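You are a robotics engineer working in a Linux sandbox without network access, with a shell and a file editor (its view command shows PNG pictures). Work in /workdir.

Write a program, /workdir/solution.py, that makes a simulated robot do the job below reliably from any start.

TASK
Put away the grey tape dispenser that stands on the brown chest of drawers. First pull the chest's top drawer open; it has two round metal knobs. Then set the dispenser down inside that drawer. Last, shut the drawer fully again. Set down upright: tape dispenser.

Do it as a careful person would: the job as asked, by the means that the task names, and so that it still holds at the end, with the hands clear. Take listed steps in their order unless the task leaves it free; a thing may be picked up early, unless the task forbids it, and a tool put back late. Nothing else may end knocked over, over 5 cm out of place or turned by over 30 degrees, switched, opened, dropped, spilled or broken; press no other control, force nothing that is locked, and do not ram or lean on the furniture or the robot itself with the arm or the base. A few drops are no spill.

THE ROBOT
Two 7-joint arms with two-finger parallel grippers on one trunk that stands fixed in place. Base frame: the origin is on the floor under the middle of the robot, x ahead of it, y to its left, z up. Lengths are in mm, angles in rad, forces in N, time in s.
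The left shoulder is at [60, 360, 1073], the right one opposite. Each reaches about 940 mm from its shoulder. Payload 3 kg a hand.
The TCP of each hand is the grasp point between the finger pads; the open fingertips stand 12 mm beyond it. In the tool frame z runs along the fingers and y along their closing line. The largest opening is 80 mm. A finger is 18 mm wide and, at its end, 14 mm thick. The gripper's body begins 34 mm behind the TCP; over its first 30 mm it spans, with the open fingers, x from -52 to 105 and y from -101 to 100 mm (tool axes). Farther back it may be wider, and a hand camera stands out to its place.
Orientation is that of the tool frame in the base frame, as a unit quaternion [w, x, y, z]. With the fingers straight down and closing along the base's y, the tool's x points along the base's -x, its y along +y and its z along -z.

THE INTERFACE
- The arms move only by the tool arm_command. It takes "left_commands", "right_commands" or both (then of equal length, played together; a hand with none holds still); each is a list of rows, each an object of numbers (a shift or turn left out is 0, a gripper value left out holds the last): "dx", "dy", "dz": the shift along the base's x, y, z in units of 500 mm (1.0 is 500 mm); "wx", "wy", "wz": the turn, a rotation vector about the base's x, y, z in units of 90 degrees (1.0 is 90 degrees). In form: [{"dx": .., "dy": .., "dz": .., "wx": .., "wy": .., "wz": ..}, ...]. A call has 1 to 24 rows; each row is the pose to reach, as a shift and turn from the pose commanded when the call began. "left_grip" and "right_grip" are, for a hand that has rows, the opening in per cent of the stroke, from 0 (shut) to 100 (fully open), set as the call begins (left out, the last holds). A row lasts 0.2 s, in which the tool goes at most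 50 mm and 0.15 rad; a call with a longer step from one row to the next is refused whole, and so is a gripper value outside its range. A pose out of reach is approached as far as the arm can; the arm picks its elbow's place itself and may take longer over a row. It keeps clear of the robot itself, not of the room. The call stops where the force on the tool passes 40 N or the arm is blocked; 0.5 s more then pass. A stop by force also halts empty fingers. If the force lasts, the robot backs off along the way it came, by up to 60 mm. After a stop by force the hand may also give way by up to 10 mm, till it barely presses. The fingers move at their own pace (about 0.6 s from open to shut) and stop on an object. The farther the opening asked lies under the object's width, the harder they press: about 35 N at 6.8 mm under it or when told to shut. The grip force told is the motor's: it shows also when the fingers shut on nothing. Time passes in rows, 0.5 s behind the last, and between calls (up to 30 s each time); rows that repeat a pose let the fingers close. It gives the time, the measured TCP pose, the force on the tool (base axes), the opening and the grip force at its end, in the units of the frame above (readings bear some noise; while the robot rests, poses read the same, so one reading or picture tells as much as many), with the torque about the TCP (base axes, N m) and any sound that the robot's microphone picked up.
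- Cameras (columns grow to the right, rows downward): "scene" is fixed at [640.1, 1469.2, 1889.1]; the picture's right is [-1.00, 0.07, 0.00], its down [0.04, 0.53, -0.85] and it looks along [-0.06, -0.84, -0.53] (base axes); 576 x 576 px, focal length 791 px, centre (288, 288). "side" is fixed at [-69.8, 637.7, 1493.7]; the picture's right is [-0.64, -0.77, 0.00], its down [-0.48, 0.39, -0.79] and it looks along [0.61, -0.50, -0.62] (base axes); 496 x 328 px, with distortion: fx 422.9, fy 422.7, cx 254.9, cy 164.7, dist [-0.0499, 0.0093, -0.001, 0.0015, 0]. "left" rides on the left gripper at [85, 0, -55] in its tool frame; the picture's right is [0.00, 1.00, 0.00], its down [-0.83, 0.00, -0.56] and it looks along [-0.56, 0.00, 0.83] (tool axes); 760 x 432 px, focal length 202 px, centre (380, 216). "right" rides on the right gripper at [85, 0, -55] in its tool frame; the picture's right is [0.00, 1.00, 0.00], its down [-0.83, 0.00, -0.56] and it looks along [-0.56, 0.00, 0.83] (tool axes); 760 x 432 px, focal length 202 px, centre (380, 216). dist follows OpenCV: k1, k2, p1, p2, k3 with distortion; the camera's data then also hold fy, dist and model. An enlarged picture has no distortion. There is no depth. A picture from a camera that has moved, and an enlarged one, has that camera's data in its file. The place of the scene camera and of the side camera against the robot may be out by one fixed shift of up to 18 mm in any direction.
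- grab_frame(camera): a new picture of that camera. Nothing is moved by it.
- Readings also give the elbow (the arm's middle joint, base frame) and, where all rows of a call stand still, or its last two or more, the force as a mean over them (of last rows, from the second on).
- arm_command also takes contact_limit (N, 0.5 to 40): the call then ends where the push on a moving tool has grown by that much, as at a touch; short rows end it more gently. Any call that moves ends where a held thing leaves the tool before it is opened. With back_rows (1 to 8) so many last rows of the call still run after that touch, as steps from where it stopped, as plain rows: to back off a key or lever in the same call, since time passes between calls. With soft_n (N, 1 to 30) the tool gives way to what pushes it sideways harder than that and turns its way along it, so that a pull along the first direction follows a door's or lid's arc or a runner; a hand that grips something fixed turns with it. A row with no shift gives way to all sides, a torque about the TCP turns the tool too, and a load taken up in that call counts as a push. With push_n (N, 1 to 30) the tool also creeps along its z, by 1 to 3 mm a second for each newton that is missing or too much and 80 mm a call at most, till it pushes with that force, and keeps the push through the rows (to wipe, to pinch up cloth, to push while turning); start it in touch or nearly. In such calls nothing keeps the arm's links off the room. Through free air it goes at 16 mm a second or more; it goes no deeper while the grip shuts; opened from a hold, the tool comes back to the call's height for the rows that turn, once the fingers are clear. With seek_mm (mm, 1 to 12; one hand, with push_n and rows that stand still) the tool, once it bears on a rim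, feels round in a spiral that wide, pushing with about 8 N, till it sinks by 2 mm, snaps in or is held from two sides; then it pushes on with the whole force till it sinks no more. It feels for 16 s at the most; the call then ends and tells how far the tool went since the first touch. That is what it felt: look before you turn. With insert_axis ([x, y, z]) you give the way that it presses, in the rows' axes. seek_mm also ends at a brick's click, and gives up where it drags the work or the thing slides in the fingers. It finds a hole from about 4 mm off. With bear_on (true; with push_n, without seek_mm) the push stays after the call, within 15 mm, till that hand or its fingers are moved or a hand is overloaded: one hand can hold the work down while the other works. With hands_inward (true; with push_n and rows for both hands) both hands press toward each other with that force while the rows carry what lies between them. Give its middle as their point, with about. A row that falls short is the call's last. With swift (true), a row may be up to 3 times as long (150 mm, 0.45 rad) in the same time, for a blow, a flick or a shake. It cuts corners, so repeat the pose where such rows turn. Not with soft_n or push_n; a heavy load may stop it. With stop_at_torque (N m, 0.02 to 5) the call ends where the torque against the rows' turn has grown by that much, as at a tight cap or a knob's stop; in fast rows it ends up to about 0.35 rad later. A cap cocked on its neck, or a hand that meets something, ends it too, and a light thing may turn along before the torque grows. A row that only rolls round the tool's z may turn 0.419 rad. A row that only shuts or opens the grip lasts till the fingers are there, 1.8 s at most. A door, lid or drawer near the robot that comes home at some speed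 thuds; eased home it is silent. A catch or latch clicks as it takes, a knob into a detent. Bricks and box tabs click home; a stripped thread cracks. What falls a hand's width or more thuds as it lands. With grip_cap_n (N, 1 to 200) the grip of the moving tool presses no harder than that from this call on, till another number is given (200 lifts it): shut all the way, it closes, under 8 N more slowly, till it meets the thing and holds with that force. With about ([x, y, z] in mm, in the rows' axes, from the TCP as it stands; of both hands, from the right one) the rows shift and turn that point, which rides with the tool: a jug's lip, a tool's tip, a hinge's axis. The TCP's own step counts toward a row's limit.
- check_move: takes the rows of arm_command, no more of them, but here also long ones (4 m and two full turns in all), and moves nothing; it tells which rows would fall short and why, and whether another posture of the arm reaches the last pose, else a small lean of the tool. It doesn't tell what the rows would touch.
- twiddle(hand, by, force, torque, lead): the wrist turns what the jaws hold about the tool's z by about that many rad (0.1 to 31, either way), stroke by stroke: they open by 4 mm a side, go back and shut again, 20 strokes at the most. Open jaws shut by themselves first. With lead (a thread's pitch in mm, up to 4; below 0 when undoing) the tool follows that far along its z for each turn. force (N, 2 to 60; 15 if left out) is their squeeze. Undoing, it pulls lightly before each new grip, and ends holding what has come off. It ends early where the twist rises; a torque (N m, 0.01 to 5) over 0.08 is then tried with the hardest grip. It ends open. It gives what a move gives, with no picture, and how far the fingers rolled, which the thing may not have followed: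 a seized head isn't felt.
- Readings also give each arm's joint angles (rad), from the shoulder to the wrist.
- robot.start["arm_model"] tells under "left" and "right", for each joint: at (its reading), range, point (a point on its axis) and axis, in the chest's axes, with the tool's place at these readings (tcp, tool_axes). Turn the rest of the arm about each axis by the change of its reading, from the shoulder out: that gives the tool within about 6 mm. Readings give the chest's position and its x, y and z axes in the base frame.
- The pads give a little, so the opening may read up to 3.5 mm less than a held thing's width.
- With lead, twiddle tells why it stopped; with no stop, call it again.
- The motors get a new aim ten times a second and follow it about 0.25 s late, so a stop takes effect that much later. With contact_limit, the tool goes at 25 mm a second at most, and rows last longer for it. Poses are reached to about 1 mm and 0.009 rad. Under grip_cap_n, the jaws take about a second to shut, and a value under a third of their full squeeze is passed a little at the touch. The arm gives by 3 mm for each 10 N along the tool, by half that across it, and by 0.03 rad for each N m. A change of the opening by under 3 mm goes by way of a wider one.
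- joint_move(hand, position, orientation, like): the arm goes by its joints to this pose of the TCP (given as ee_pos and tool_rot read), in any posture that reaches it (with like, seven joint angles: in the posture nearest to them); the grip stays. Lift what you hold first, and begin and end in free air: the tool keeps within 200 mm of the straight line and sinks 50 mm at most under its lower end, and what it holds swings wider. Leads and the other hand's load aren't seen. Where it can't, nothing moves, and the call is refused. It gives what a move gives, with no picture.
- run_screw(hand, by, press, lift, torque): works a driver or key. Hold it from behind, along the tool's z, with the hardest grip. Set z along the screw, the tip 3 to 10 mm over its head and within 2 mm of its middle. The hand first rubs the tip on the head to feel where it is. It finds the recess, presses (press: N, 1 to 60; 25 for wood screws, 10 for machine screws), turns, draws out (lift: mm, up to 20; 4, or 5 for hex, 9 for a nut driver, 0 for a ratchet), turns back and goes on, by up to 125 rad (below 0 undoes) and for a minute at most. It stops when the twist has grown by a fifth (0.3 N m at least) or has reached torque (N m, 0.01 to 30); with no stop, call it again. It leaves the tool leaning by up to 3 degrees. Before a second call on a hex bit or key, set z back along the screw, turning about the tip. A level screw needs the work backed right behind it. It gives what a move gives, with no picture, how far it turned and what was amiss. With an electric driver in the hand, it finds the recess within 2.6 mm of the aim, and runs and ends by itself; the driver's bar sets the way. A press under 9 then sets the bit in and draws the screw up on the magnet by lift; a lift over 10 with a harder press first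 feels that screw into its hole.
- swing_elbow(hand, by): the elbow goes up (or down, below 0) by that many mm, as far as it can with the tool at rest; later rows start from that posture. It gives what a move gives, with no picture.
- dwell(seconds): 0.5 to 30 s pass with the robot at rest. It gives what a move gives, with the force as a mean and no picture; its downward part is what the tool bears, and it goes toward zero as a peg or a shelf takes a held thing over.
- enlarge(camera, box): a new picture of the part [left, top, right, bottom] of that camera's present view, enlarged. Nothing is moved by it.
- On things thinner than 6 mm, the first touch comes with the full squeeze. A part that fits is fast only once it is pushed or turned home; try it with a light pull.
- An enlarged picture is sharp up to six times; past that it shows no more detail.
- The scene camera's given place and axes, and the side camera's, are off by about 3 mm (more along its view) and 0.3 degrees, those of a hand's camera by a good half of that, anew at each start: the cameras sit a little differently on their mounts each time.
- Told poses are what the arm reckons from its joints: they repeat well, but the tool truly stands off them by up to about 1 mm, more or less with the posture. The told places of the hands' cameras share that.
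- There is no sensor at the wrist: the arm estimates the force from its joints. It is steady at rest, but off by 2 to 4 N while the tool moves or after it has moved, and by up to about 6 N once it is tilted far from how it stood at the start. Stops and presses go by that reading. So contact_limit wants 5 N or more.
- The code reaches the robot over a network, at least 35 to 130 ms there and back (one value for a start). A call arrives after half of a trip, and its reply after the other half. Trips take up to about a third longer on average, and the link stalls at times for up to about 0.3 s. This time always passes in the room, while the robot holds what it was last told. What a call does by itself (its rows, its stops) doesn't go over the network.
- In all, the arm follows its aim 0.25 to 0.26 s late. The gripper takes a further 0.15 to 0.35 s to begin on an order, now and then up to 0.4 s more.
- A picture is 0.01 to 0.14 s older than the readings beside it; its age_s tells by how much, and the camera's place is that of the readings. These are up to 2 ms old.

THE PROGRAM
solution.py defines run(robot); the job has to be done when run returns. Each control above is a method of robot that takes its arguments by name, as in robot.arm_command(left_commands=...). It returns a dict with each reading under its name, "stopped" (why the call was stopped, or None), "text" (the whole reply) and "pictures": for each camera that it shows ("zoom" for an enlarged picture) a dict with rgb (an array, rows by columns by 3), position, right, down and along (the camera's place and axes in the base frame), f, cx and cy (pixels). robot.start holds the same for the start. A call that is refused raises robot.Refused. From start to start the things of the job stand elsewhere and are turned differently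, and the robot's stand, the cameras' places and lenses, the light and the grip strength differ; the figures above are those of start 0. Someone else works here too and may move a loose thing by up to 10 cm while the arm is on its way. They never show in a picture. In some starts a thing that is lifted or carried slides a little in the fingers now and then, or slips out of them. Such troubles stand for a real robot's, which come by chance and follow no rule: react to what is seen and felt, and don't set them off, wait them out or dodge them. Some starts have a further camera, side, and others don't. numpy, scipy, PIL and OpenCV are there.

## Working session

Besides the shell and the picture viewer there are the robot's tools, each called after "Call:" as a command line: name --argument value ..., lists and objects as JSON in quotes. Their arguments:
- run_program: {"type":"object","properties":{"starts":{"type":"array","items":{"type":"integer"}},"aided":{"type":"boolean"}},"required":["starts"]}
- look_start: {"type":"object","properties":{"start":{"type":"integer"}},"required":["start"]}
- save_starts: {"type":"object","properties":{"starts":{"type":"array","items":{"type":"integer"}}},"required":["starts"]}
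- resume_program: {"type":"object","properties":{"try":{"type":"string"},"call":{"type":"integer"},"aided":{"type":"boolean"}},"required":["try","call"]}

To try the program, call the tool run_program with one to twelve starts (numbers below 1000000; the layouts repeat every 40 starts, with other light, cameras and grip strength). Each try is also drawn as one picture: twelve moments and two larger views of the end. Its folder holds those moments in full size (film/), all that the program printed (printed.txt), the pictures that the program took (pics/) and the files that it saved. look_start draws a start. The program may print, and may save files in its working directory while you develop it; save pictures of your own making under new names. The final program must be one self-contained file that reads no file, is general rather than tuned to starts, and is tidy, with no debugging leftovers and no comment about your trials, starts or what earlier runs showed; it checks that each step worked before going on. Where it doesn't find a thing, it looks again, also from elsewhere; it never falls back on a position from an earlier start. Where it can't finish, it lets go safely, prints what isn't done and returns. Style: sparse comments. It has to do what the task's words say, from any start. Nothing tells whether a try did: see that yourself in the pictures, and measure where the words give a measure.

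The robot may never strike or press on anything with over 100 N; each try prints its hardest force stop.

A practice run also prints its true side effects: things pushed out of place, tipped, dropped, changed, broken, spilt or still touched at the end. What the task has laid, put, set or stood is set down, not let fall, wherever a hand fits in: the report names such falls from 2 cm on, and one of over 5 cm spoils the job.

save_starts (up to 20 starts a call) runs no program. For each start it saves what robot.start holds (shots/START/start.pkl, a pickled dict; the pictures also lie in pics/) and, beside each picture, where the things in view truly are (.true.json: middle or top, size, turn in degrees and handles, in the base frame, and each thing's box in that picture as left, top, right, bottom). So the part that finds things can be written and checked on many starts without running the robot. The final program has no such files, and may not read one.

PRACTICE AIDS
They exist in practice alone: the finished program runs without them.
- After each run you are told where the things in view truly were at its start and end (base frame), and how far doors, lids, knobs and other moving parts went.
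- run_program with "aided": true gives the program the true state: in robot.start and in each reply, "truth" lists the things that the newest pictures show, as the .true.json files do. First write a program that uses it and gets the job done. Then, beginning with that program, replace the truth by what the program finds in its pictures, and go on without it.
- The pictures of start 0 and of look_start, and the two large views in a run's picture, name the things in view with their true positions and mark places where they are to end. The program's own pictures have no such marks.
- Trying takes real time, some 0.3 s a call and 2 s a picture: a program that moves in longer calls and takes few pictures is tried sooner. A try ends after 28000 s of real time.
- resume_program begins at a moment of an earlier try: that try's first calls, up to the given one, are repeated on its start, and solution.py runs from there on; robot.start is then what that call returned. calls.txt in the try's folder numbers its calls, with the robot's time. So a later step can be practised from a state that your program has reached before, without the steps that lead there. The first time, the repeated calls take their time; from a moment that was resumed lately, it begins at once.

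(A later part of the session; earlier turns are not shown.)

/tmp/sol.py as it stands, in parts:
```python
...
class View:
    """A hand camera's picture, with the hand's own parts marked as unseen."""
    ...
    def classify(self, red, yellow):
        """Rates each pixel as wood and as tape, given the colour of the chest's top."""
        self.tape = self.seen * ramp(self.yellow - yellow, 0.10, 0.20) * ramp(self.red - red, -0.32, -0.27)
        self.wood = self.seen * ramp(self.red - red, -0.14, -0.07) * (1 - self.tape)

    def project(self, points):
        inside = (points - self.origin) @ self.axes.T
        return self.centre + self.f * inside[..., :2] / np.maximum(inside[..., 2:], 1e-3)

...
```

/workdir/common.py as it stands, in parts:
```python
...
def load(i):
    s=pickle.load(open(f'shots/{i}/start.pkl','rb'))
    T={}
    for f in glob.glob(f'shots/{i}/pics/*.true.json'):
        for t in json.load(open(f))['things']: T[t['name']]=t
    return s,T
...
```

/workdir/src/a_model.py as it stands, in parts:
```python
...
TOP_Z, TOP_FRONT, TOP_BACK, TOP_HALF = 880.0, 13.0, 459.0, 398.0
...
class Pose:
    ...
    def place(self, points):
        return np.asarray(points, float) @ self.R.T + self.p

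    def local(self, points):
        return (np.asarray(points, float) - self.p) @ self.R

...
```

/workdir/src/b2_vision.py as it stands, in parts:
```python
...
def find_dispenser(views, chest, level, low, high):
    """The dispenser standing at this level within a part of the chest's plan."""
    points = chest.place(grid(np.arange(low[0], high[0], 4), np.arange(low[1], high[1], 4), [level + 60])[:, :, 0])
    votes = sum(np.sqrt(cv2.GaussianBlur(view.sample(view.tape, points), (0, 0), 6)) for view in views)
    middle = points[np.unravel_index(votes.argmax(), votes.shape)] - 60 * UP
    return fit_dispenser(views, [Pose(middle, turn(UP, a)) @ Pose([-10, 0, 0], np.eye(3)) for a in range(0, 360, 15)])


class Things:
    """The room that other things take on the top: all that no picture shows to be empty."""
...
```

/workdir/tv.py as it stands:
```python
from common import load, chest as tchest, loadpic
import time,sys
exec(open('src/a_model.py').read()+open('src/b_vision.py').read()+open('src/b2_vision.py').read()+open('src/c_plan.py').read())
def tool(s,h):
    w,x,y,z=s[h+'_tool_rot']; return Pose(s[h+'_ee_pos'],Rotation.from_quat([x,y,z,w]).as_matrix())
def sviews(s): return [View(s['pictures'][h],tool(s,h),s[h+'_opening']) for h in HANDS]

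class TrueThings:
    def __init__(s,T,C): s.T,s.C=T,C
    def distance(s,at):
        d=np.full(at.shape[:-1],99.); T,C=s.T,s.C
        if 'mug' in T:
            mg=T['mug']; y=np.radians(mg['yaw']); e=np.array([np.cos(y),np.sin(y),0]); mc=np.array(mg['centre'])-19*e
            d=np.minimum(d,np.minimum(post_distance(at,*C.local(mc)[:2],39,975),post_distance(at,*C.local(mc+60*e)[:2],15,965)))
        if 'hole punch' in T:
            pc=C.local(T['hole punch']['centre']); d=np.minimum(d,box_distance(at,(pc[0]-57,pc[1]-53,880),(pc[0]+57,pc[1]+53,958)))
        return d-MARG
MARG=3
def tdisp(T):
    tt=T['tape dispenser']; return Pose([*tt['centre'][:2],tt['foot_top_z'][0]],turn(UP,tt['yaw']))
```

View /workdir/runs/010_start7/film.png

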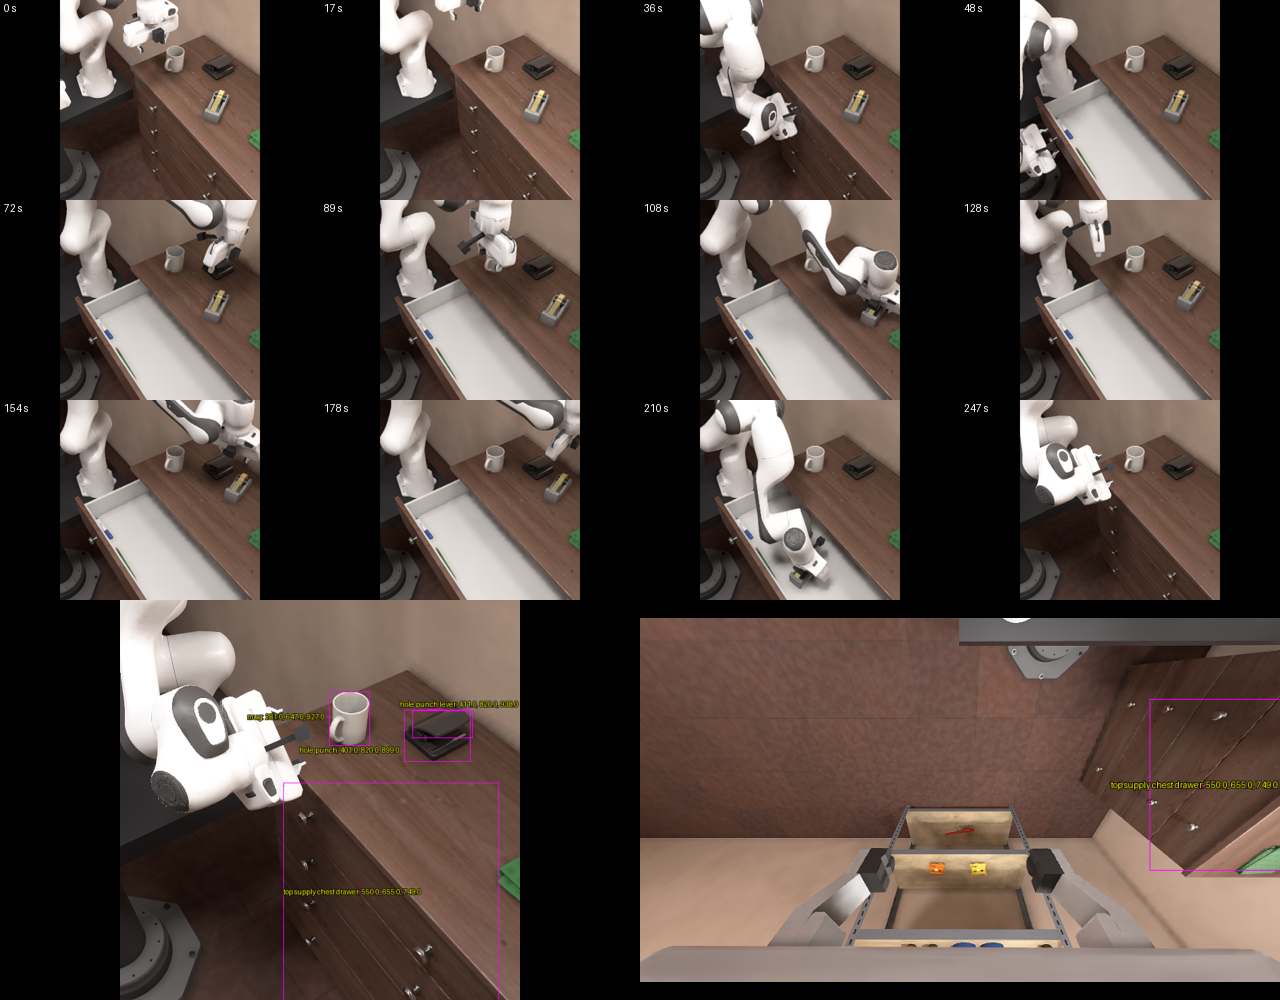

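```bash
cd /workdir && cut -c1-200 runs/010_start1/printed.txt | head -90; ls runs/010_start1 runs/010_start1/pics | head -60
```

```text
  4.1 arm_c l [ 329.9  489.7 1249.9] F [-0.5  0.1  0.6] op 80.0 q [-0.  -0.8 -0.3  2.3 -0.2  1.7 -0.2]  {'left_grip': 100}  
  4.1 view#0 left ([887.0, -59.0, 916.0], 120.0, 0, [880.0, 952.0])
  7.0 arm_c r [ 329.8 -490.3 1250.2] F [-0.5  1.2  0.5] op 80.0 q [-0.1 -0.8 -0.2  2.3 -0.1  1.6 -0.3]  {'right_grip': 100}  
  7.0 view#1 right ([887.0, -59.0, 916.0], 120.0, 0, [880.0, 952.0])
* find_chest (<[ 766.5 -152.2    0. ] 44.8>, [0.76, 0.69, 0.7, 0.73]) 0.6s
* knob_options (2009, (4.08, right, [0.21, 0.21, 0.02, 2.06, 1.47, 1.1, -1.01], 300.00, 1, 45, 60)) 7.7s
  17.3 joint r [ 516.  -265.2 1185.6] F [ 0.4 -0.6  0.3] op 80.0 q [ 0.1 -0.3 -0.1  2.2  0.7  1.4 -0.6] [ 0.  -0.3 -0.1  2.2  0.7  1.4 -0.6]   
  19.2 joint r [ 623.8  -74.6 1060.1] F [ 0.9  0.4 -1.2] op 80.0 q [ 0.2  0.2  0.   2.1  1.5  1.1 -1. ] [ 0.2  0.2  0.   2.1  1.5  1.1 -1. ]   
  19.2 view#2 right ([887.0, -59.0, 916.0], 120.0, 0, [880.0, 952.0])
* spot_knob [628.0, -10.8, 769.4] 0.0s
  22.6 arm_c r [647.1 -54.9 909.9] F [ 2.9  1.6 -1.1] op 80.0 q [ 0.2  0.6  0.   1.9  1.6  1.1 -1.2]    
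  22.6 view#3 right ([887.0, -59.0, 916.0], 120.0, 0, [880.0, 952.0])
* spot_knob [626.5, -9.13, 769.49] 0.0s
  25.2 arm_c r [646.8 -53.9 795.4] F [ 3.7 -0.1 -0.5] op 80.0 q [ 0.2  0.8  0.1  1.8  1.6  1.1 -1.4]    
  25.2 view#4 right ([887.0, -59.0, 916.0], 120.0, 0, [880.0, 952.0])
* spot_knob None 0.0s
* pass_knob <[627.1  -9.7 769.3] 44.8> 0.2s
  28.4 arm_c r [627.3 -12.  770.1] F [2.2 1.  0.7] op 80.0 q [ 0.2  0.9  0.1  1.8  1.7  1.  -1.5]  {'contact_limit': 12}  
  29.8 arm_c r [626.9 -12.4 770.1] F [ 0.8  0.9 -1.6] op 33.8 q [ 0.2  0.9  0.1  1.8  1.7  1.  -1.5]  {'right_grip': 0}  
  32.8 arm_c r [559.  -80.1 770.3] F [11.2  6.9  0.1] op 33.8 q [ 0.2  0.7  0.1  2.1  1.7  1.1 -1.6]    
  35.8 arm_c r [ 486.4 -153.1  770.3] F [10.6  8.2 -1.6] op 33.8 q [ 0.1  0.6  0.   2.4  1.7  1.2 -1.8]    
  38.8 arm_c r [ 415.  -224.1  770.2] F [13.9 10.4  4.9] op 33.8 q [-0.   0.5 -0.1  2.5  1.6  1.2 -1.9]    
  39.6 arm_c r [ 415.  -224.1  770.2] F [1.4 0.6 4. ] op 33.8 q [-0.   0.5 -0.1  2.5  1.6  1.2 -1.9]    
  41.7 arm_c r [ 415.  -224.1  770.2] F [ 3.2  1.6 -0.5] op 79.8 q [-0.   0.5 -0.1  2.5  1.6  1.2 -1.9]  {'right_grip': 100}  
  43.3 arm_c r [ 435.5 -264.6  795.1] F [ 1.3 -0.6  1.1] op 79.8 q [-0.1  0.5 -0.1  2.5  1.4  1.3 -1.8]    
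  43.3 view#5 right ([887.0, -59.0, 916.0], 120.0, 0, [880.0, 952.0])
* spot_knob [415.9, -221.84, 771.72] 0.0s
  46.1 arm_c r [ 436.5 -263.   909.8] F [ 1.7  0.2 -0.5] op 79.8 q [-0.1  0.1 -0.1  2.7  1.3  1.3 -1.5]    
  46.1 view#6 right ([887.0, -59.0, 916.0], 120.0, 0, [880.0, 952.0])
* spot_knob [416.23, -220.1, 769.33] 0.0s
  49.4 arm_c r [ 484.8 -217.1 1059.9] F [ 2.3 -0.5 -1. ] op 79.8 q [ 0.  -0.2 -0.1  2.6  1.3  1.3 -1.1]    
  49.4 view#7 right ([887.0, -59.0, 916.0], 120.0, 0, [880.0, 952.0])
* spot_knob None 0.0s
* pass_knob <[ 415.8 -221.5  771. ] 44.8> 0.2s
PULL 299.0998498874665
  51.4 joint r [ 524.9 -133.2 1076.6] F [ 2.2 -1.8  0.9] op 79.8 q [ 0.1 -0.   0.1  2.1  0.7  1.3 -0.5] [ 0.3 -0.  -0.1  2.1  0.7  1.3 -0.5]   
  53.1 joint r [ 586.5  -27.4 1134.9] F [-0.3  0.5  1.2] op 79.8 q [ 0.7  0.2 -0.1  1.7  0.   1.3  0.2] [ 0.7  0.2 -0.1  1.6  0.   1.3  0.2]   
  53.1 view#8 right ([887.0, -59.0, 916.0], 120.0, 0, [880.0, 952.0])
  56.1 joint r [ 756.5 -271.7 1141.8] F [ 0.9 -0.1 -0.2] op 79.8 q [ 0.2  0.5 -0.1  1.2  0.1  1.4 -1.2] [ 0.2  0.5 -0.1  1.2  0.1  1.4 -1.3]   
  56.1 view#9 right ([887.0, -59.0, 916.0], 120.0, 0, [880.0, 952.0])
* fit_dispenser (<[887.9 -56.3 880. ] 121.4>, 0.81) 0.1s
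  58.9 joint r [ 708.2 -106.5 1168.6] F [-0.1  0.3 -1.9] op 79.8 q [ 0.4  0.3 -0.1  1.4  0.   1.2 -0.1] [ 0.4  0.3 -0.1  1.4  0.   1.3 -0.1]   
  58.9 view#10 right ([887.0, -59.0, 916.0], 120.0, 0, [880.0, 952.0])
* fit_dispenser (<[887.5 -57.1 880. ] 120.8>, 0.79) 0.2s
* carry_options () 0.1s
* slide_options () 0.0s
Trying again: there is no way to reach it
  61.0 joint r [ 586.4  -26.6 1135.7] F [-0.3 -1.3 -0.1] op 79.8 q [ 0.6  0.2 -0.1  1.7  0.   1.3  0.2] [ 0.7  0.2 -0.1  1.6  0.   1.3  0.2]   
  61.0 view#11 right ([887.0, -59.0, 916.0], 120.0, 0, [880.0, 952.0])
  63.9 joint r [ 755.9 -272.1 1141.5] F [0.9 0.6 0.1] op 79.8 q [ 0.2  0.5 -0.1  1.2  0.1  1.4 -1.2] [ 0.2  0.5 -0.1  1.2  0.1  1.4 -1.3]   
  63.9 view#12 right ([887.0, -59.0, 916.0], 120.0, 0, [880.0, 952.0])
* fit_dispenser (<[888.3 -56.1 880. ] 121.8>, 0.82) 0.2s
  66.7 joint r [ 708.7 -106.3 1169.2] F [ 1.8 -2.  -0.5] op 79.8 q [ 0.4  0.3 -0.1  1.4  0.   1.3 -0.1] [ 0.4  0.4 -0.1  1.4  0.   1.3 -0.1]   
  66.7 view#13 right ([887.0, -59.0, 916.0], 120.0, 0, [880.0, 952.0])
* fit_dispenser (<[888.3 -56.9 880. ] 120.8>, 0.80) 0.2s
* carry_options () 0.1s
* slide_options () 0.0s
Trying again: there is no way to reach it
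  69.6 joint r [ 586.9  -27.8 1135.1] F [ 1.6 -2.   0.4] op 79.8 q [ 0.6  0.2 -0.1  1.6  0.   1.3  0.2] [ 0.7  0.2 -0.1  1.6  0.   1.3  0.2]   
  69.6 view#14 right ([887.0, -59.0, 916.0], 120.0, 0, [880.0, 952.0])
  72.5 joint r [ 757.4 -272.9 1141.7] F [ 1.4  0.2 -1. ] op 79.8 q [ 0.2  0.5 -0.2  1.2  0.1  1.4 -1.3] [ 0.2  0.5 -0.1  1.2  0.1  1.4 -1.3]   
  72.5 view#15 right ([887.0, -59.0, 916.0], 120.0, 0, [880.0, 952.0])
* fit_dispenser (<[887.6 -56.8 880. ] 121.5>, 0.83) 0.2s
  76.0 joint r [ 707.8 -107.1 1168.8] F [ 0.5 -0.5 -0.6] op 79.8 q [ 0.5  0.3 -0.1  1.4  0.1  1.3 -0.1] [ 0.4  0.3 -0.1  1.4  0.   1.3 -0.1]   
  76.0 view#16 right ([887.0, -59.0, 916.0], 120.0, 0, [880.0, 952.0])
* fit_dispenser (<[888.6 -57.  880. ] 120.6>, 0.81) 0.2s
* carry_options () 0.1s
* slide_options () 0.0s
Trying again: there is no way to reach it
  78.8 joint r [ 586.6  -27.9 1135.1] F [ 0.9 -1.   0.8] op 79.8 q [ 0.6  0.2 -0.1  1.7  0.   1.3  0.2] [ 0.7  0.2 -0.1  1.6  0.   1.3  0.2]   
  78.8 view#17 right ([887.0, -59.0, 916.0], 120.0, 0, [880.0, 952.0])
  82.5 joint r [ 756.3 -271.4 1142.1] F [ 0.8 -0.5 -0.2] op 79.8 q [ 0.2  0.5 -0.1  1.2  0.1  1.4 -1.2] [ 0.2  0.5 -0.1  1.2  0.1  1.4 -1.3]   
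  82.5 view#18 right ([887.0, -59.0, 916.0], 120.0, 0, [880.0, 952.0])
* fit_dispenser (<[888.3 -57.3 880. ] 121.4>, 0.83) 0.2s
  85.4 joint r [ 708.4 -106.9 1168.1] F [1.1 0.2 1.2] op 79.8 q [ 0.4  0.3 -0.1  1.4  0.   1.3 -0.1] [ 0.4  0.3 -0.1  1.4  0.   1.3 -0.1]   
  85.4 view#19 right ([887.0, -59.0, 916.0], 120.0, 0, [880.0, 952.0])
* fit_dispenser (<[888.4 -56.6 880. ] 119.9>, 0.82) 0.2s
* carry_options () 0.1s
* slide_options () 0.0s
Trying again: there is no way to reach it
  88.2 joint r [ 586.8  -27.6 1135.3] F [-0.5  0.2 -0.8] op 79.8 q [ 0.6  0.2 -0.   1.6  0.   1.3  0.2] [ 0.7  0.2 -0.1  1.6  0.   1.3  0.2]   
  88.2 view#20 right ([887.0, -59.0, 916.0], 120.0, 0, [880.0, 952.0])
  91.9 joint r [ 756.3 -271.2 1141.3] F [ 1.7 -0.7 -0.4] op 79.8 q [ 0.2  0.5 -0.1  1.2  0.1  1.4 -1.2] [ 0.2  0.5 -0.1  1.2  0.1  1.4 -1.3]   
  91.9 view#21 right ([887.0, -59.0, 916.0], 120.0, 0, [880.0, 952.0])
* fit_dispenser (<[887.4 -55.7 880. ] 120.8>, 0.81) 0.2s
  94.6 joint r [ 707.8 -106.4 1169.1] F [ 1.5 -1.2 -0.3] op 79.8 q [ 0.4  0.3 -0.1  1.4  0.   1.3 -0.1] [ 0.4  0.3 -0.1  1.4  0.   1.3 -0.1]   
  94.6 view#22 right ([887.0, -59.0, 916.0], 120.0, 0, [880.0, 952.0])
* fit_dispenser (<[888.6 -57.1 880. ] 119.9>, 0.80) 0.2s
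* carry_options () 0.1s
* slide_options () 0.0s
runs/010_start1:
calls.txt
film
film.png
log.pkl
pics
printed.txt
solution.py

runs/010_start1/pics:
000_left.json
000_left.png
000_right.json
000_right.png
000_scene.json
000_scene.png
000_side.json
000_side.png
002_left.json
002_left.png
005_right.json
005_right.png
009_right.json
009_right.png
012_right.json
012_right.png
014_right.json
014_right.png
026_right.json
026_right.png
028_right.json
028_right.png
031_right.json
031_right.png
034_right.json
034_right.png
037_right.json
037_right.png
039_right.json
039_right.png
041_right.json
041_right.png
044_right.json
044_right.png
046_right.json
046_right.png
049_right.json
049_right.png
051_right.json
051_right.png
054_right.json
054_right.png
056_right.json
056_right.png
059_right.json
059_right.png
061_right.json
061_right.png
064_right.json
064_right.png
```

```bash
cd /workdir && cat > th.py <<'EOF'
from tv import *
import pickle
def runviews(run, idx):
    d=pickle.load(open(f'runs/{run}/log.pkl','rb')); C=Pose(*d['chest']); vs=[]
    for i in idx:
        e=d['log'][i]; v=View(e['picture'],Pose(e['p'],e['R']),e['opening']); v.classify(*d['wood'][e['hand']]); v.rgb=e['picture']['rgb']; vs.append(v)
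    return d,C,vs
def hullpic(T,C,D,vs,name):
    h=(T.solid*np.arange(1,T.solid.shape[2]+1)).max(2)
    im=cv2.applyColorMap((h*255/T.solid.shape[2]).astype('u1'),cv2.COLORMAP_JET); im[h==0]=255
    im=cv2.resize(im,None,fx=5,fy=5,interpolation=cv2.INTER_NEAREST)
    px=lambda p:((C.local(p)[...,:2]-T.corner[:2])/T.CELL*5+2.5)[...,::-1]
    cv2.polylines(im,[px(D.place([(-75,-29,0),(75,-29,0),(75,29,0),(-75,29,0)])).astype(np.int32)],True,(0,0,0),1)
    for v in vs: cv2.circle(im,tuple(px(v.origin).astype(int).tolist()),5,(255,0,255),2)
    im=im[::-1,::-1]
    rows=[]
    for v in vs:
        a=v.rgb[...,::-1]; b=(np.dstack([v.tape,v.wood,v.seen*0.3])*255).astype('u1'); rows.append(np.hstack([a,b]))
    out=np.vstack(rows); top=np.zeros((im.shape[0],out.shape[1],3),'u1'); top[:,:im.shape[1]]=im
    cv2.imwrite(name,np.vstack([top,out]))
if __name__=='__main__':
    run=sys.argv[1]; idx=list(map(int,sys.argv[2:]))
    d,C,vs=runviews(run,idx)
    D,fit=find_dispenser(vs,C,TOP_Z,(TOP_FRONT,-TOP_HALF),(TOP_BACK,TOP_HALF)); print(D.p,D.heading,fit)
    hullpic(Things(vs,C,D),C,D,vs,f'pics/hull_{run}.png')
EOF
python th.py 010_start7 10 11 12; python th.py 010_start1 8 9 10
```

```text
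[576.83058103 651.36153114 880.        ] 118.85135581986519 0.8323305741048651
[887.49804448 -57.09442931 880.        ] 120.7507012745256 0.7861877295123945
```

View /workdir/pics/hull_010_start7.png

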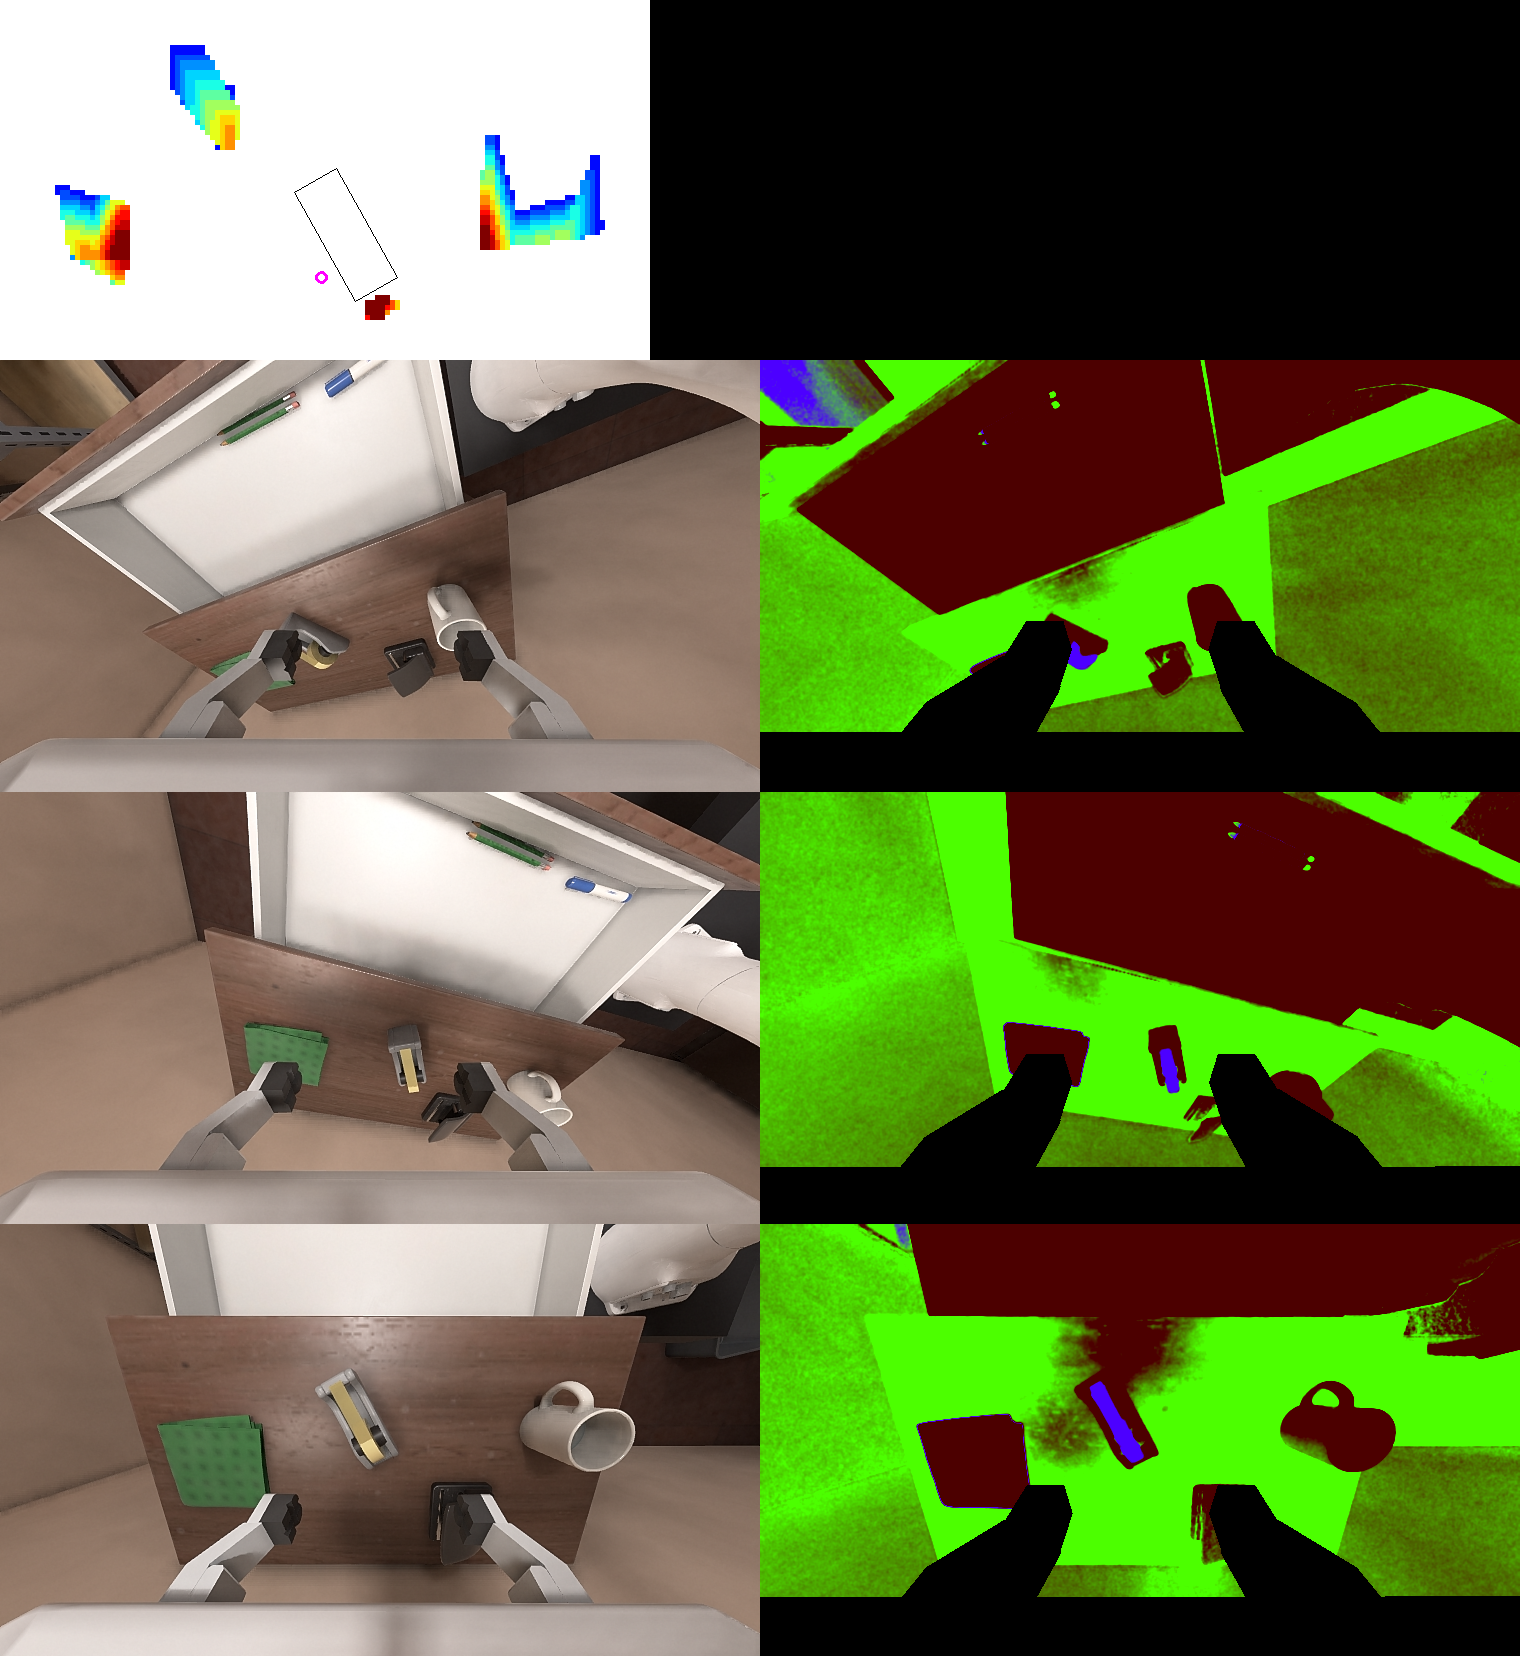

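View /workdir/pics/hull_010_start1.png

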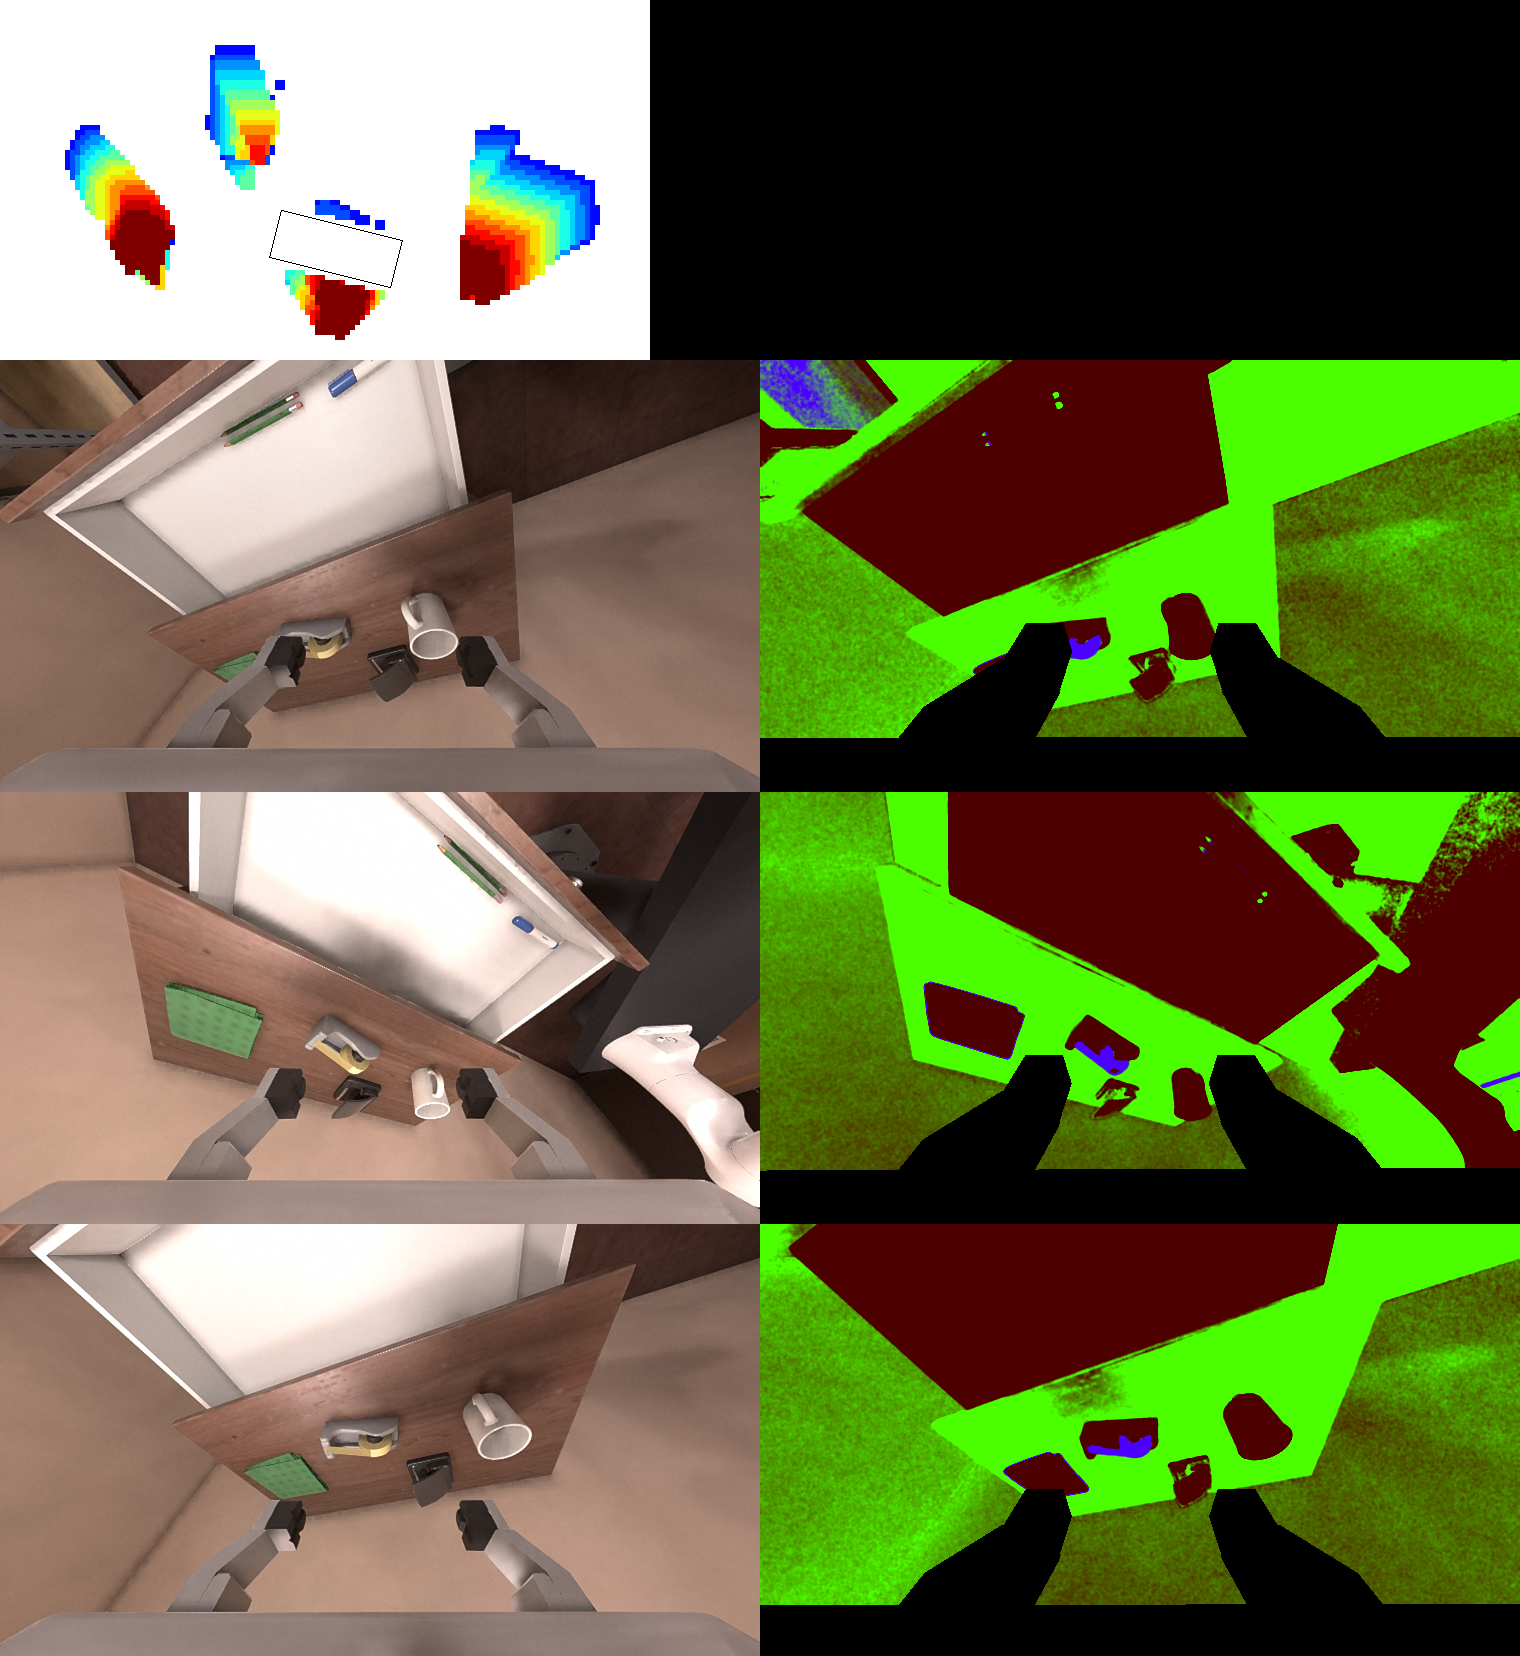

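```bash
cd /workdir && cat common.py t6.py; python - <<'EOF'
from tv import *
np.set_printoptions(suppress=True,precision=0,linewidth=200)
for k in range(40):
    s,T=load(k); o,a=tchest(T)[:2] if isinstance(tchest(T),tuple) else (None,None)
    if k==0: print(tchest(T)); print({n:T[n] for n in T if n in('mug','hole punch','hole punch lever')})
    break
EOF
```

```text
import pickle,json,glob,numpy as np
def load(i):
    s=pickle.load(open(f'shots/{i}/start.pkl','rb'))
    T={}
    for f in glob.glob(f'shots/{i}/pics/*.true.json'):
        for t in json.load(open(f))['things']: T[t['name']]=t
    return s,T
def ray(p,u,v):
    d=np.array(p['along'])+np.array(p['right'])*(u-p['cx'])/p['f']+np.array(p['down'])*(v-p['cy'])/p['f']
    return d/np.linalg.norm(d)
def onz(p,u,v,z):
    d=ray(p,u,v); o=np.array(p['position']); return o+d*(z-o[2])/d[2]
def proj(p,X):
    X=np.asarray(X,float)-p['position']
    z=X@p['along']; x=X@p['right']/z; y=X@p['down']/z
    if 'dist' in p:
        k1,k2,p1,p2,k3=p['dist']; r=x*x+y*y; g=1+k1*r+k2*r*r+k3*r**3
        x,y=x*g+2*p1*x*y+p2*(r+2*x*x),y*g+p1*(r+2*y*y)+2*p2*x*y
    return np.stack([p['cx']+p['f']*x,p['cy']+p.get('fy',p['f'])*y],-1),z
def ortho(p,z,x0,x1,y0,y1,res=1.0):
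    import cv2
    xs=np.arange(x1,x0,-res); ys=np.arange(y1,y0,-res)
    X=np.stack(np.broadcast_arrays(xs[:,None],ys[None,:],z),-1)
    uv,d=proj(p,X); uv[d<1]=-10
    return cv2.remap(p['rgb'],(uv[...,0]-.5).astype('f4'),(uv[...,1]-.5).astype('f4'),cv2.INTER_CUBIC)
def chest(T):
    d=T['top supply chest drawer']; h=np.array(d['handles']); m=h.mean(0); m[2]=0
    a=-np.array(d['axis']); a/=np.linalg.norm(a); l=np.array([-a[1],a[0],0])
    return m,np.column_stack([a,l,[0,0,1]])
def loadpic(f):
    from PIL import Image
    p=json.load(open(f+'.json')); p={k:(np.array(v) if isinstance(v,list) else v) for k,v in p.items()}
    p['rgb']=np.array(Image.open(f+'.png').convert('RGB')); return p
def tri(obs):
    A=np.zeros((3,3)); b=np.zeros(3)
    for p,u,v in obs:
        d=ray(p,u,v); M=np.eye(3)-np.outer(d,d); A+=M; b+=M@p['position']
    return np.linalg.solve(A,b)
exec(open('tv.py').read())
for i in map(int,sys.argv[1:]):
    s,T=load(i); C=Pose(*tchest(T)); t=time.time()
    P=Planner({h:Arm(s,h) for h in HANDS},C); P.things=TrueThings(T,C); P.pull=260 if C.p[0]<540 and C.p[1]>-100 else 290
    D=tdisp(T); out=f'{i}'
    for k in range(3):
        o=P.carry_options(D,lambda p:0)
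        if o:
            c,hand,hover,grip,spot,h=o[0]; e=C.inverse()@spot
            out+=f' carry {hand} {tuple(grip)} {c:.1f} h={h} to {e.p[:2].round()} {e.heading:.0f}'; break
        so=P.slide_options(D)
        if not so: out+=f' NO SLIDE'; break
        e=D.inverse()@so[0][4]; out+=f' slide {so[0][0]:.1f} {so[0][1]} {tuple(so[0][3])} {e.p[:2].round()} {e.heading:.0f};'; D=so[0][4]
    print(out,'%.1fs'%(time.time()-t),flush=True)
(array([535., -50.,   0.]), array([[ 1.,  0.,  0.],
       [-0.,  1.,  0.],
       [-0.,  0.,  1.]]))
{'mug': {'name': 'mug', 'centre': [697.0, 163.0, 927.0], 'size': [116.0, 78.0, 95.0], 'yaw': -160.0, 'tilt': 0, 'foot_top_z': [880.0, 975.0], 'handles': [[647.0, 145.0, 935.0]], 'box': [264, 192, 335, 274]}, 'hole punch lever': {'name': 'hole punch lever', 'centre': [870.0, 33.0, 938.0], 'handles': [[870.0, 6.0, 952.0]], 'moves': 'turns', 'axis': [1.0, 0.0, 0.0], 'pivot': [870.0, 72.0, 914.0], 'now': -0.0, 'shut_open': [0.0, 16.0], 'box': [217, 272, 267, 311]}, 'hole punch': {'name': 'hole punch', 'centre': [870.0, 43.0, 899.0], 'size': [115.0, 105.0, 38.0], 'yaw': 0.0, 'tilt': 0, 'foot_top_z': [880.0, 918.0], 'box': [232, 257, 279, 280]}}
```

```bash
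cd /workdir && nproc && python - <<'EOF'
from tv import *
np.set_printoptions(suppress=True,precision=0,linewidth=200)
for k in range(40):
    s,T=load(k); C=Pose(*tchest(T)); o=f'{k} C{C.p[:2]} {C.heading:.0f}'
    for n in T:
        if 'yaw' in T[n] and T[n]['centre'][2]>880 and T[n]['centre'][2]<1000 and np.abs(C.local(T[n]['centre'])[:2]-(230,0)).max()<420:
            o+=f" | {n[:6]} {C.local(T[n]['centre'])[:2]} {(T[n]['yaw']-C.heading+180)%360-180:.0f}"
    print(o)
EOF
```

```text
2
0 C[535. -50.] -0 | tape d [215. -66.] 57 | mug [162. 213.] -160 | folded [ 242. -270.] -90 | hole p [335.  93.] 0
1 C[ 767. -152.] 45 | tape d [151. -19.] 75 | mug [163. 215.] -160 | hole p [335.  95.] 0
2 C[ 585. -100.] -0 | tape d [166. -63.] -33 | mug [162. 231.] -160 | hole p [335. 110.] 0
3 C[535. -50.] -0 | tape d [ 197. -104.] 3 | mug [104. 320.] -160 | folded [ 242. -270.] -90 | hole p [277. 200.] 0
4 C[696. -11.] 45 | tape d [167. -89.] 176 | mug [162. 287.] -160 | hole p [335. 167.] 0
5 C[696. -11.] 45 | tape d [331. -24.] 154 | mug [226. 320.] -160
6 C[767. -11.] 45 | tape d [107.  13.] -68 | mug [163. 191.] -160
7 C[550. 485.] 90 | tape d [168. -23.] 29 | mug [162. 269.] -160 | hole p [335. 149.] 0
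8 C[635. -50.] -0 | tape d [226. -15.] 178 | folded [ 242. -270.] -90 | mug [162. 228.] -160
9 C[ 802. -117.] 45 | tape d [142. 126.] -64 | mug [111. 320.] -160 | hole p [284. 200.] 0
10 C[ 585. -100.] -0 | tape d [175.  -2.] 38 | mug [191. 320.] -160 | folded [ 242. -270.] -90
11 C[ 585. -200.] -0 | tape d [333.  66.] -178 | mug [233. 320.] -160 | folded [ 242. -270.] -90
12 C[838. -82.] 45 | tape d [81. 84.] -178 | mug [162. 251.] -160 | hole p [336. 132.] 0
13 C[ 802. -117.] 45 | tape d [147.  -0.] 155 | mug [162. 292.] -160
14 C[ 535. -550.] -0 | tape d [194.  48.] -87 | mug [162. 214.] -160
15 C[767. -81.] 45 | tape d [ 90. -29.] -64 | mug [162. 271.] -160 | hole p [334. 151.] 0
16 C[ 732. -117.] 45 | tape d [105.  28.] -61 | mug [162. 354.] -160 | hole p [335. 235.] 0
17 C[ 635. -250.] -0 | tape d [188.  85.] -62 | folded [ 242. -270.] -90
18 C[ 732. -117.] 45 | tape d [163.  14.] 42 | mug [162. 214.] -160 | hole p [334.  94.] 0
19 C[650. 435.] 90 | tape d [86. 12.] 62 | mug [132. 320.] -160 | hole p [305. 200.] 0
20 C[535. -50.] -0 | tape d [320. -35.] -164 | mug [162. 288.] -160 | folded [ 242. -270.] -90 | hole p [335. 168.] 0
21 C[650. 435.] 90 | tape d [138.  70.] -14 | mug [162. 239.] -160 | hole p [335. 119.] 0
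22 C[ 585. -200.] -0 | tape d [273.  65.] 0 | mug [104. 320.] -160 | hole p [277. 200.] 0
23 C[600. 435.] 90 | tape d [149. 135.] -173 | mug [162. 256.] -160 | hole p [335. 136.] 0
24 C[535. -50.] -0 | tape d [269. -32.] -21 | mug [162. 217.] -160 | folded [ 242. -270.] -90 | hole p [335.  97.] 0
25 C[ 732. -117.] 45 | tape d [194. -44.] 129 | mug [ 89. 320.] -160 | hole p [262. 200.] 0
26 C[838. -82.] 45 | tape d [ 36. -73.] 93 | mug [162. 192.] -160
27 C[838. -82.] 45 | tape d [198. 160.] 22 | mug [214. 320.] -160
28 C[ 767. -152.] 45 | tape d [68. 11.] 68 | mug [162. 255.] -160
29 C[535. -50.] -0 | tape d [208. -65.] -66 | mug [162. 239.] -160 | folded [ 242. -270.] -90
30 C[535. -50.] -0 | tape d [ 301. -102.] -161 | mug [194. 320.] -160 | folded [ 242. -270.] -90 | hole p [367. 200.] 0
31 C[ 802. -117.] 45 | tape d [150.  69.] 128 | mug [163. 257.] -160 | hole p [336. 137.] 0
32 C[585.   0.] -0 | tape d [ 319. -122.] 1 | folded [ 242. -270.] -90 | mug [162. 207.] -160
33 C[ 585. -100.] -0 | tape d [207. -73.] -107 | mug [162. 218.] -160 | hole p [335.  98.] 0 | folded [ 242. -270.] -90
34 C[535. -50.] -0 | tape d [ 70. -82.] -169 | mug [162. 289.] -160 | folded [ 242. -270.] -90 | hole p [335. 169.] 0
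35 C[ 732. -117.] 45 | tape d [137.  -3.] -114 | mug [216. 320.] -160 | hole p [390. 201.] 0
36 C[732. -46.] 45 | tape d [128.  -4.] -22 | mug [162. 224.] -160 | hole p [334. 104.] 0
37 C[767. -82.] 45 | tape d [ 90. -31.] 148 | mug [162. 193.] -160 | hole p [336.  72.] 0
38 C[ 802. -117.] 45 | tape d [ 83. -24.] 123 | mug [128. 320.] -160 | hole p [302. 200.] 0
39 C[ 732. -117.] 45 | tape d [147.  74.] 28 | mug [162. 260.] -160 | hole p [334. 139.] 0
```

```bash
cd /workdir && cat > tov.py <<'EOF'
from th import *
s,T=load(0); print([T[n] for n in T if 'fold' in n])
d,C,vs=runviews('010_start7',[10,11,12,13,17,18,22,28])
tr={t['name']:t for e in d['log'] for t in e['truth']}
print({n:(t['centre'],t.get('yaw'),t.get('size')) for n,t in tr.items()})
tiles=[]
for name in ('hole punch','mug'):
  row=[]
  for v in vs:
    c=v.project(np.array(tr[name]['centre'])); x,y=c.astype(int)
    im=cv2.copyMakeBorder(v.rgb,200,200,200,200,cv2.BORDER_CONSTANT)[y+200-60:y+200+60,x+200-60:x+200+60]
    if im.shape[:2]!=(120,120): im=np.zeros((120,120,3),'u1')
    im=(255*(im/255.)**0.6).astype('u1')
    row.append(cv2.resize(im,None,fx=3,fy=3,interpolation=cv2.INTER_CUBIC))
  tiles+= [np.hstack(row[:4]),np.hstack(row[4:])]
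cv2.imwrite('pics/ov.png',np.vstack(tiles)[...,::-1])
EOF
python tov.py
```

```text
[{'name': 'folded cleaning cloth', 'centre': [777.0, -320.0, 890.0], 'size': [161.0, 168.0, 20.0], 'yaw': -90.0, 'tilt': 0, 'foot_top_z': [879.0, 901.0], 'box': [0, 207, 133, 275]}]Traceback (most recent call last):
  File "/workdir/tov.py", line 5, in <module>
    print({n:(t['centre'],t.get('yaw'),t.get('size')) for n,t in tr.items()})
              ~^^^^^^^^^^
KeyError: 'centre'
```

View /workdir/pics/ov.png

```text
The path /workdir/pics/ov.png does not exist. Please provide a valid path.
```

```bash
cd /workdir && sed -i "s/t\['centre'\],t.get('yaw')/t.get('centre'),t.get('yaw')/" tov.py && python tov.py
```

```text
[{'name': 'folded cleaning cloth', 'centre': [777.0, -320.0, 890.0], 'size': [161.0, 168.0, 20.0], 'yaw': -90.0, 'tilt': 0, 'foot_top_z': [879.0, 901.0], 'box': [0, 207, 133, 275]}]
{'top supply chest drawer': ([550.0, 655.0, 749.0], None, None), 'tape dispenser': ([618.0, 679.0, 751.0], 106.0, [150.0, 58.0, 72.0]), 'mug': ([281.0, 647.0, 927.0], -70.0, [116.0, 78.0, 95.0]), 'hole punch lever': ([411.0, 820.0, 938.0], None, None), 'hole punch': ([401.0, 820.0, 899.0], 90.0, [115.0, 105.0, 38.0]), 'second supply chest drawer': ([550.0, 655.0, 566.0], None, None), 'top supply chest drawer inside': (None, 0.0, [687.0, 354.0]), 'marker pen': ([288.0, 266.0, 724.0], 4.0, [135.0, 20.0, 18.0]), 'pencil': ([496.0, 262.0, 719.0], -2.0, [172.0, 8.0, 8.0]), 'folded cleaning cloth': ([820.0, 727.0, 890.0], 0.0, [161.0, 168.0, 20.0])}
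```

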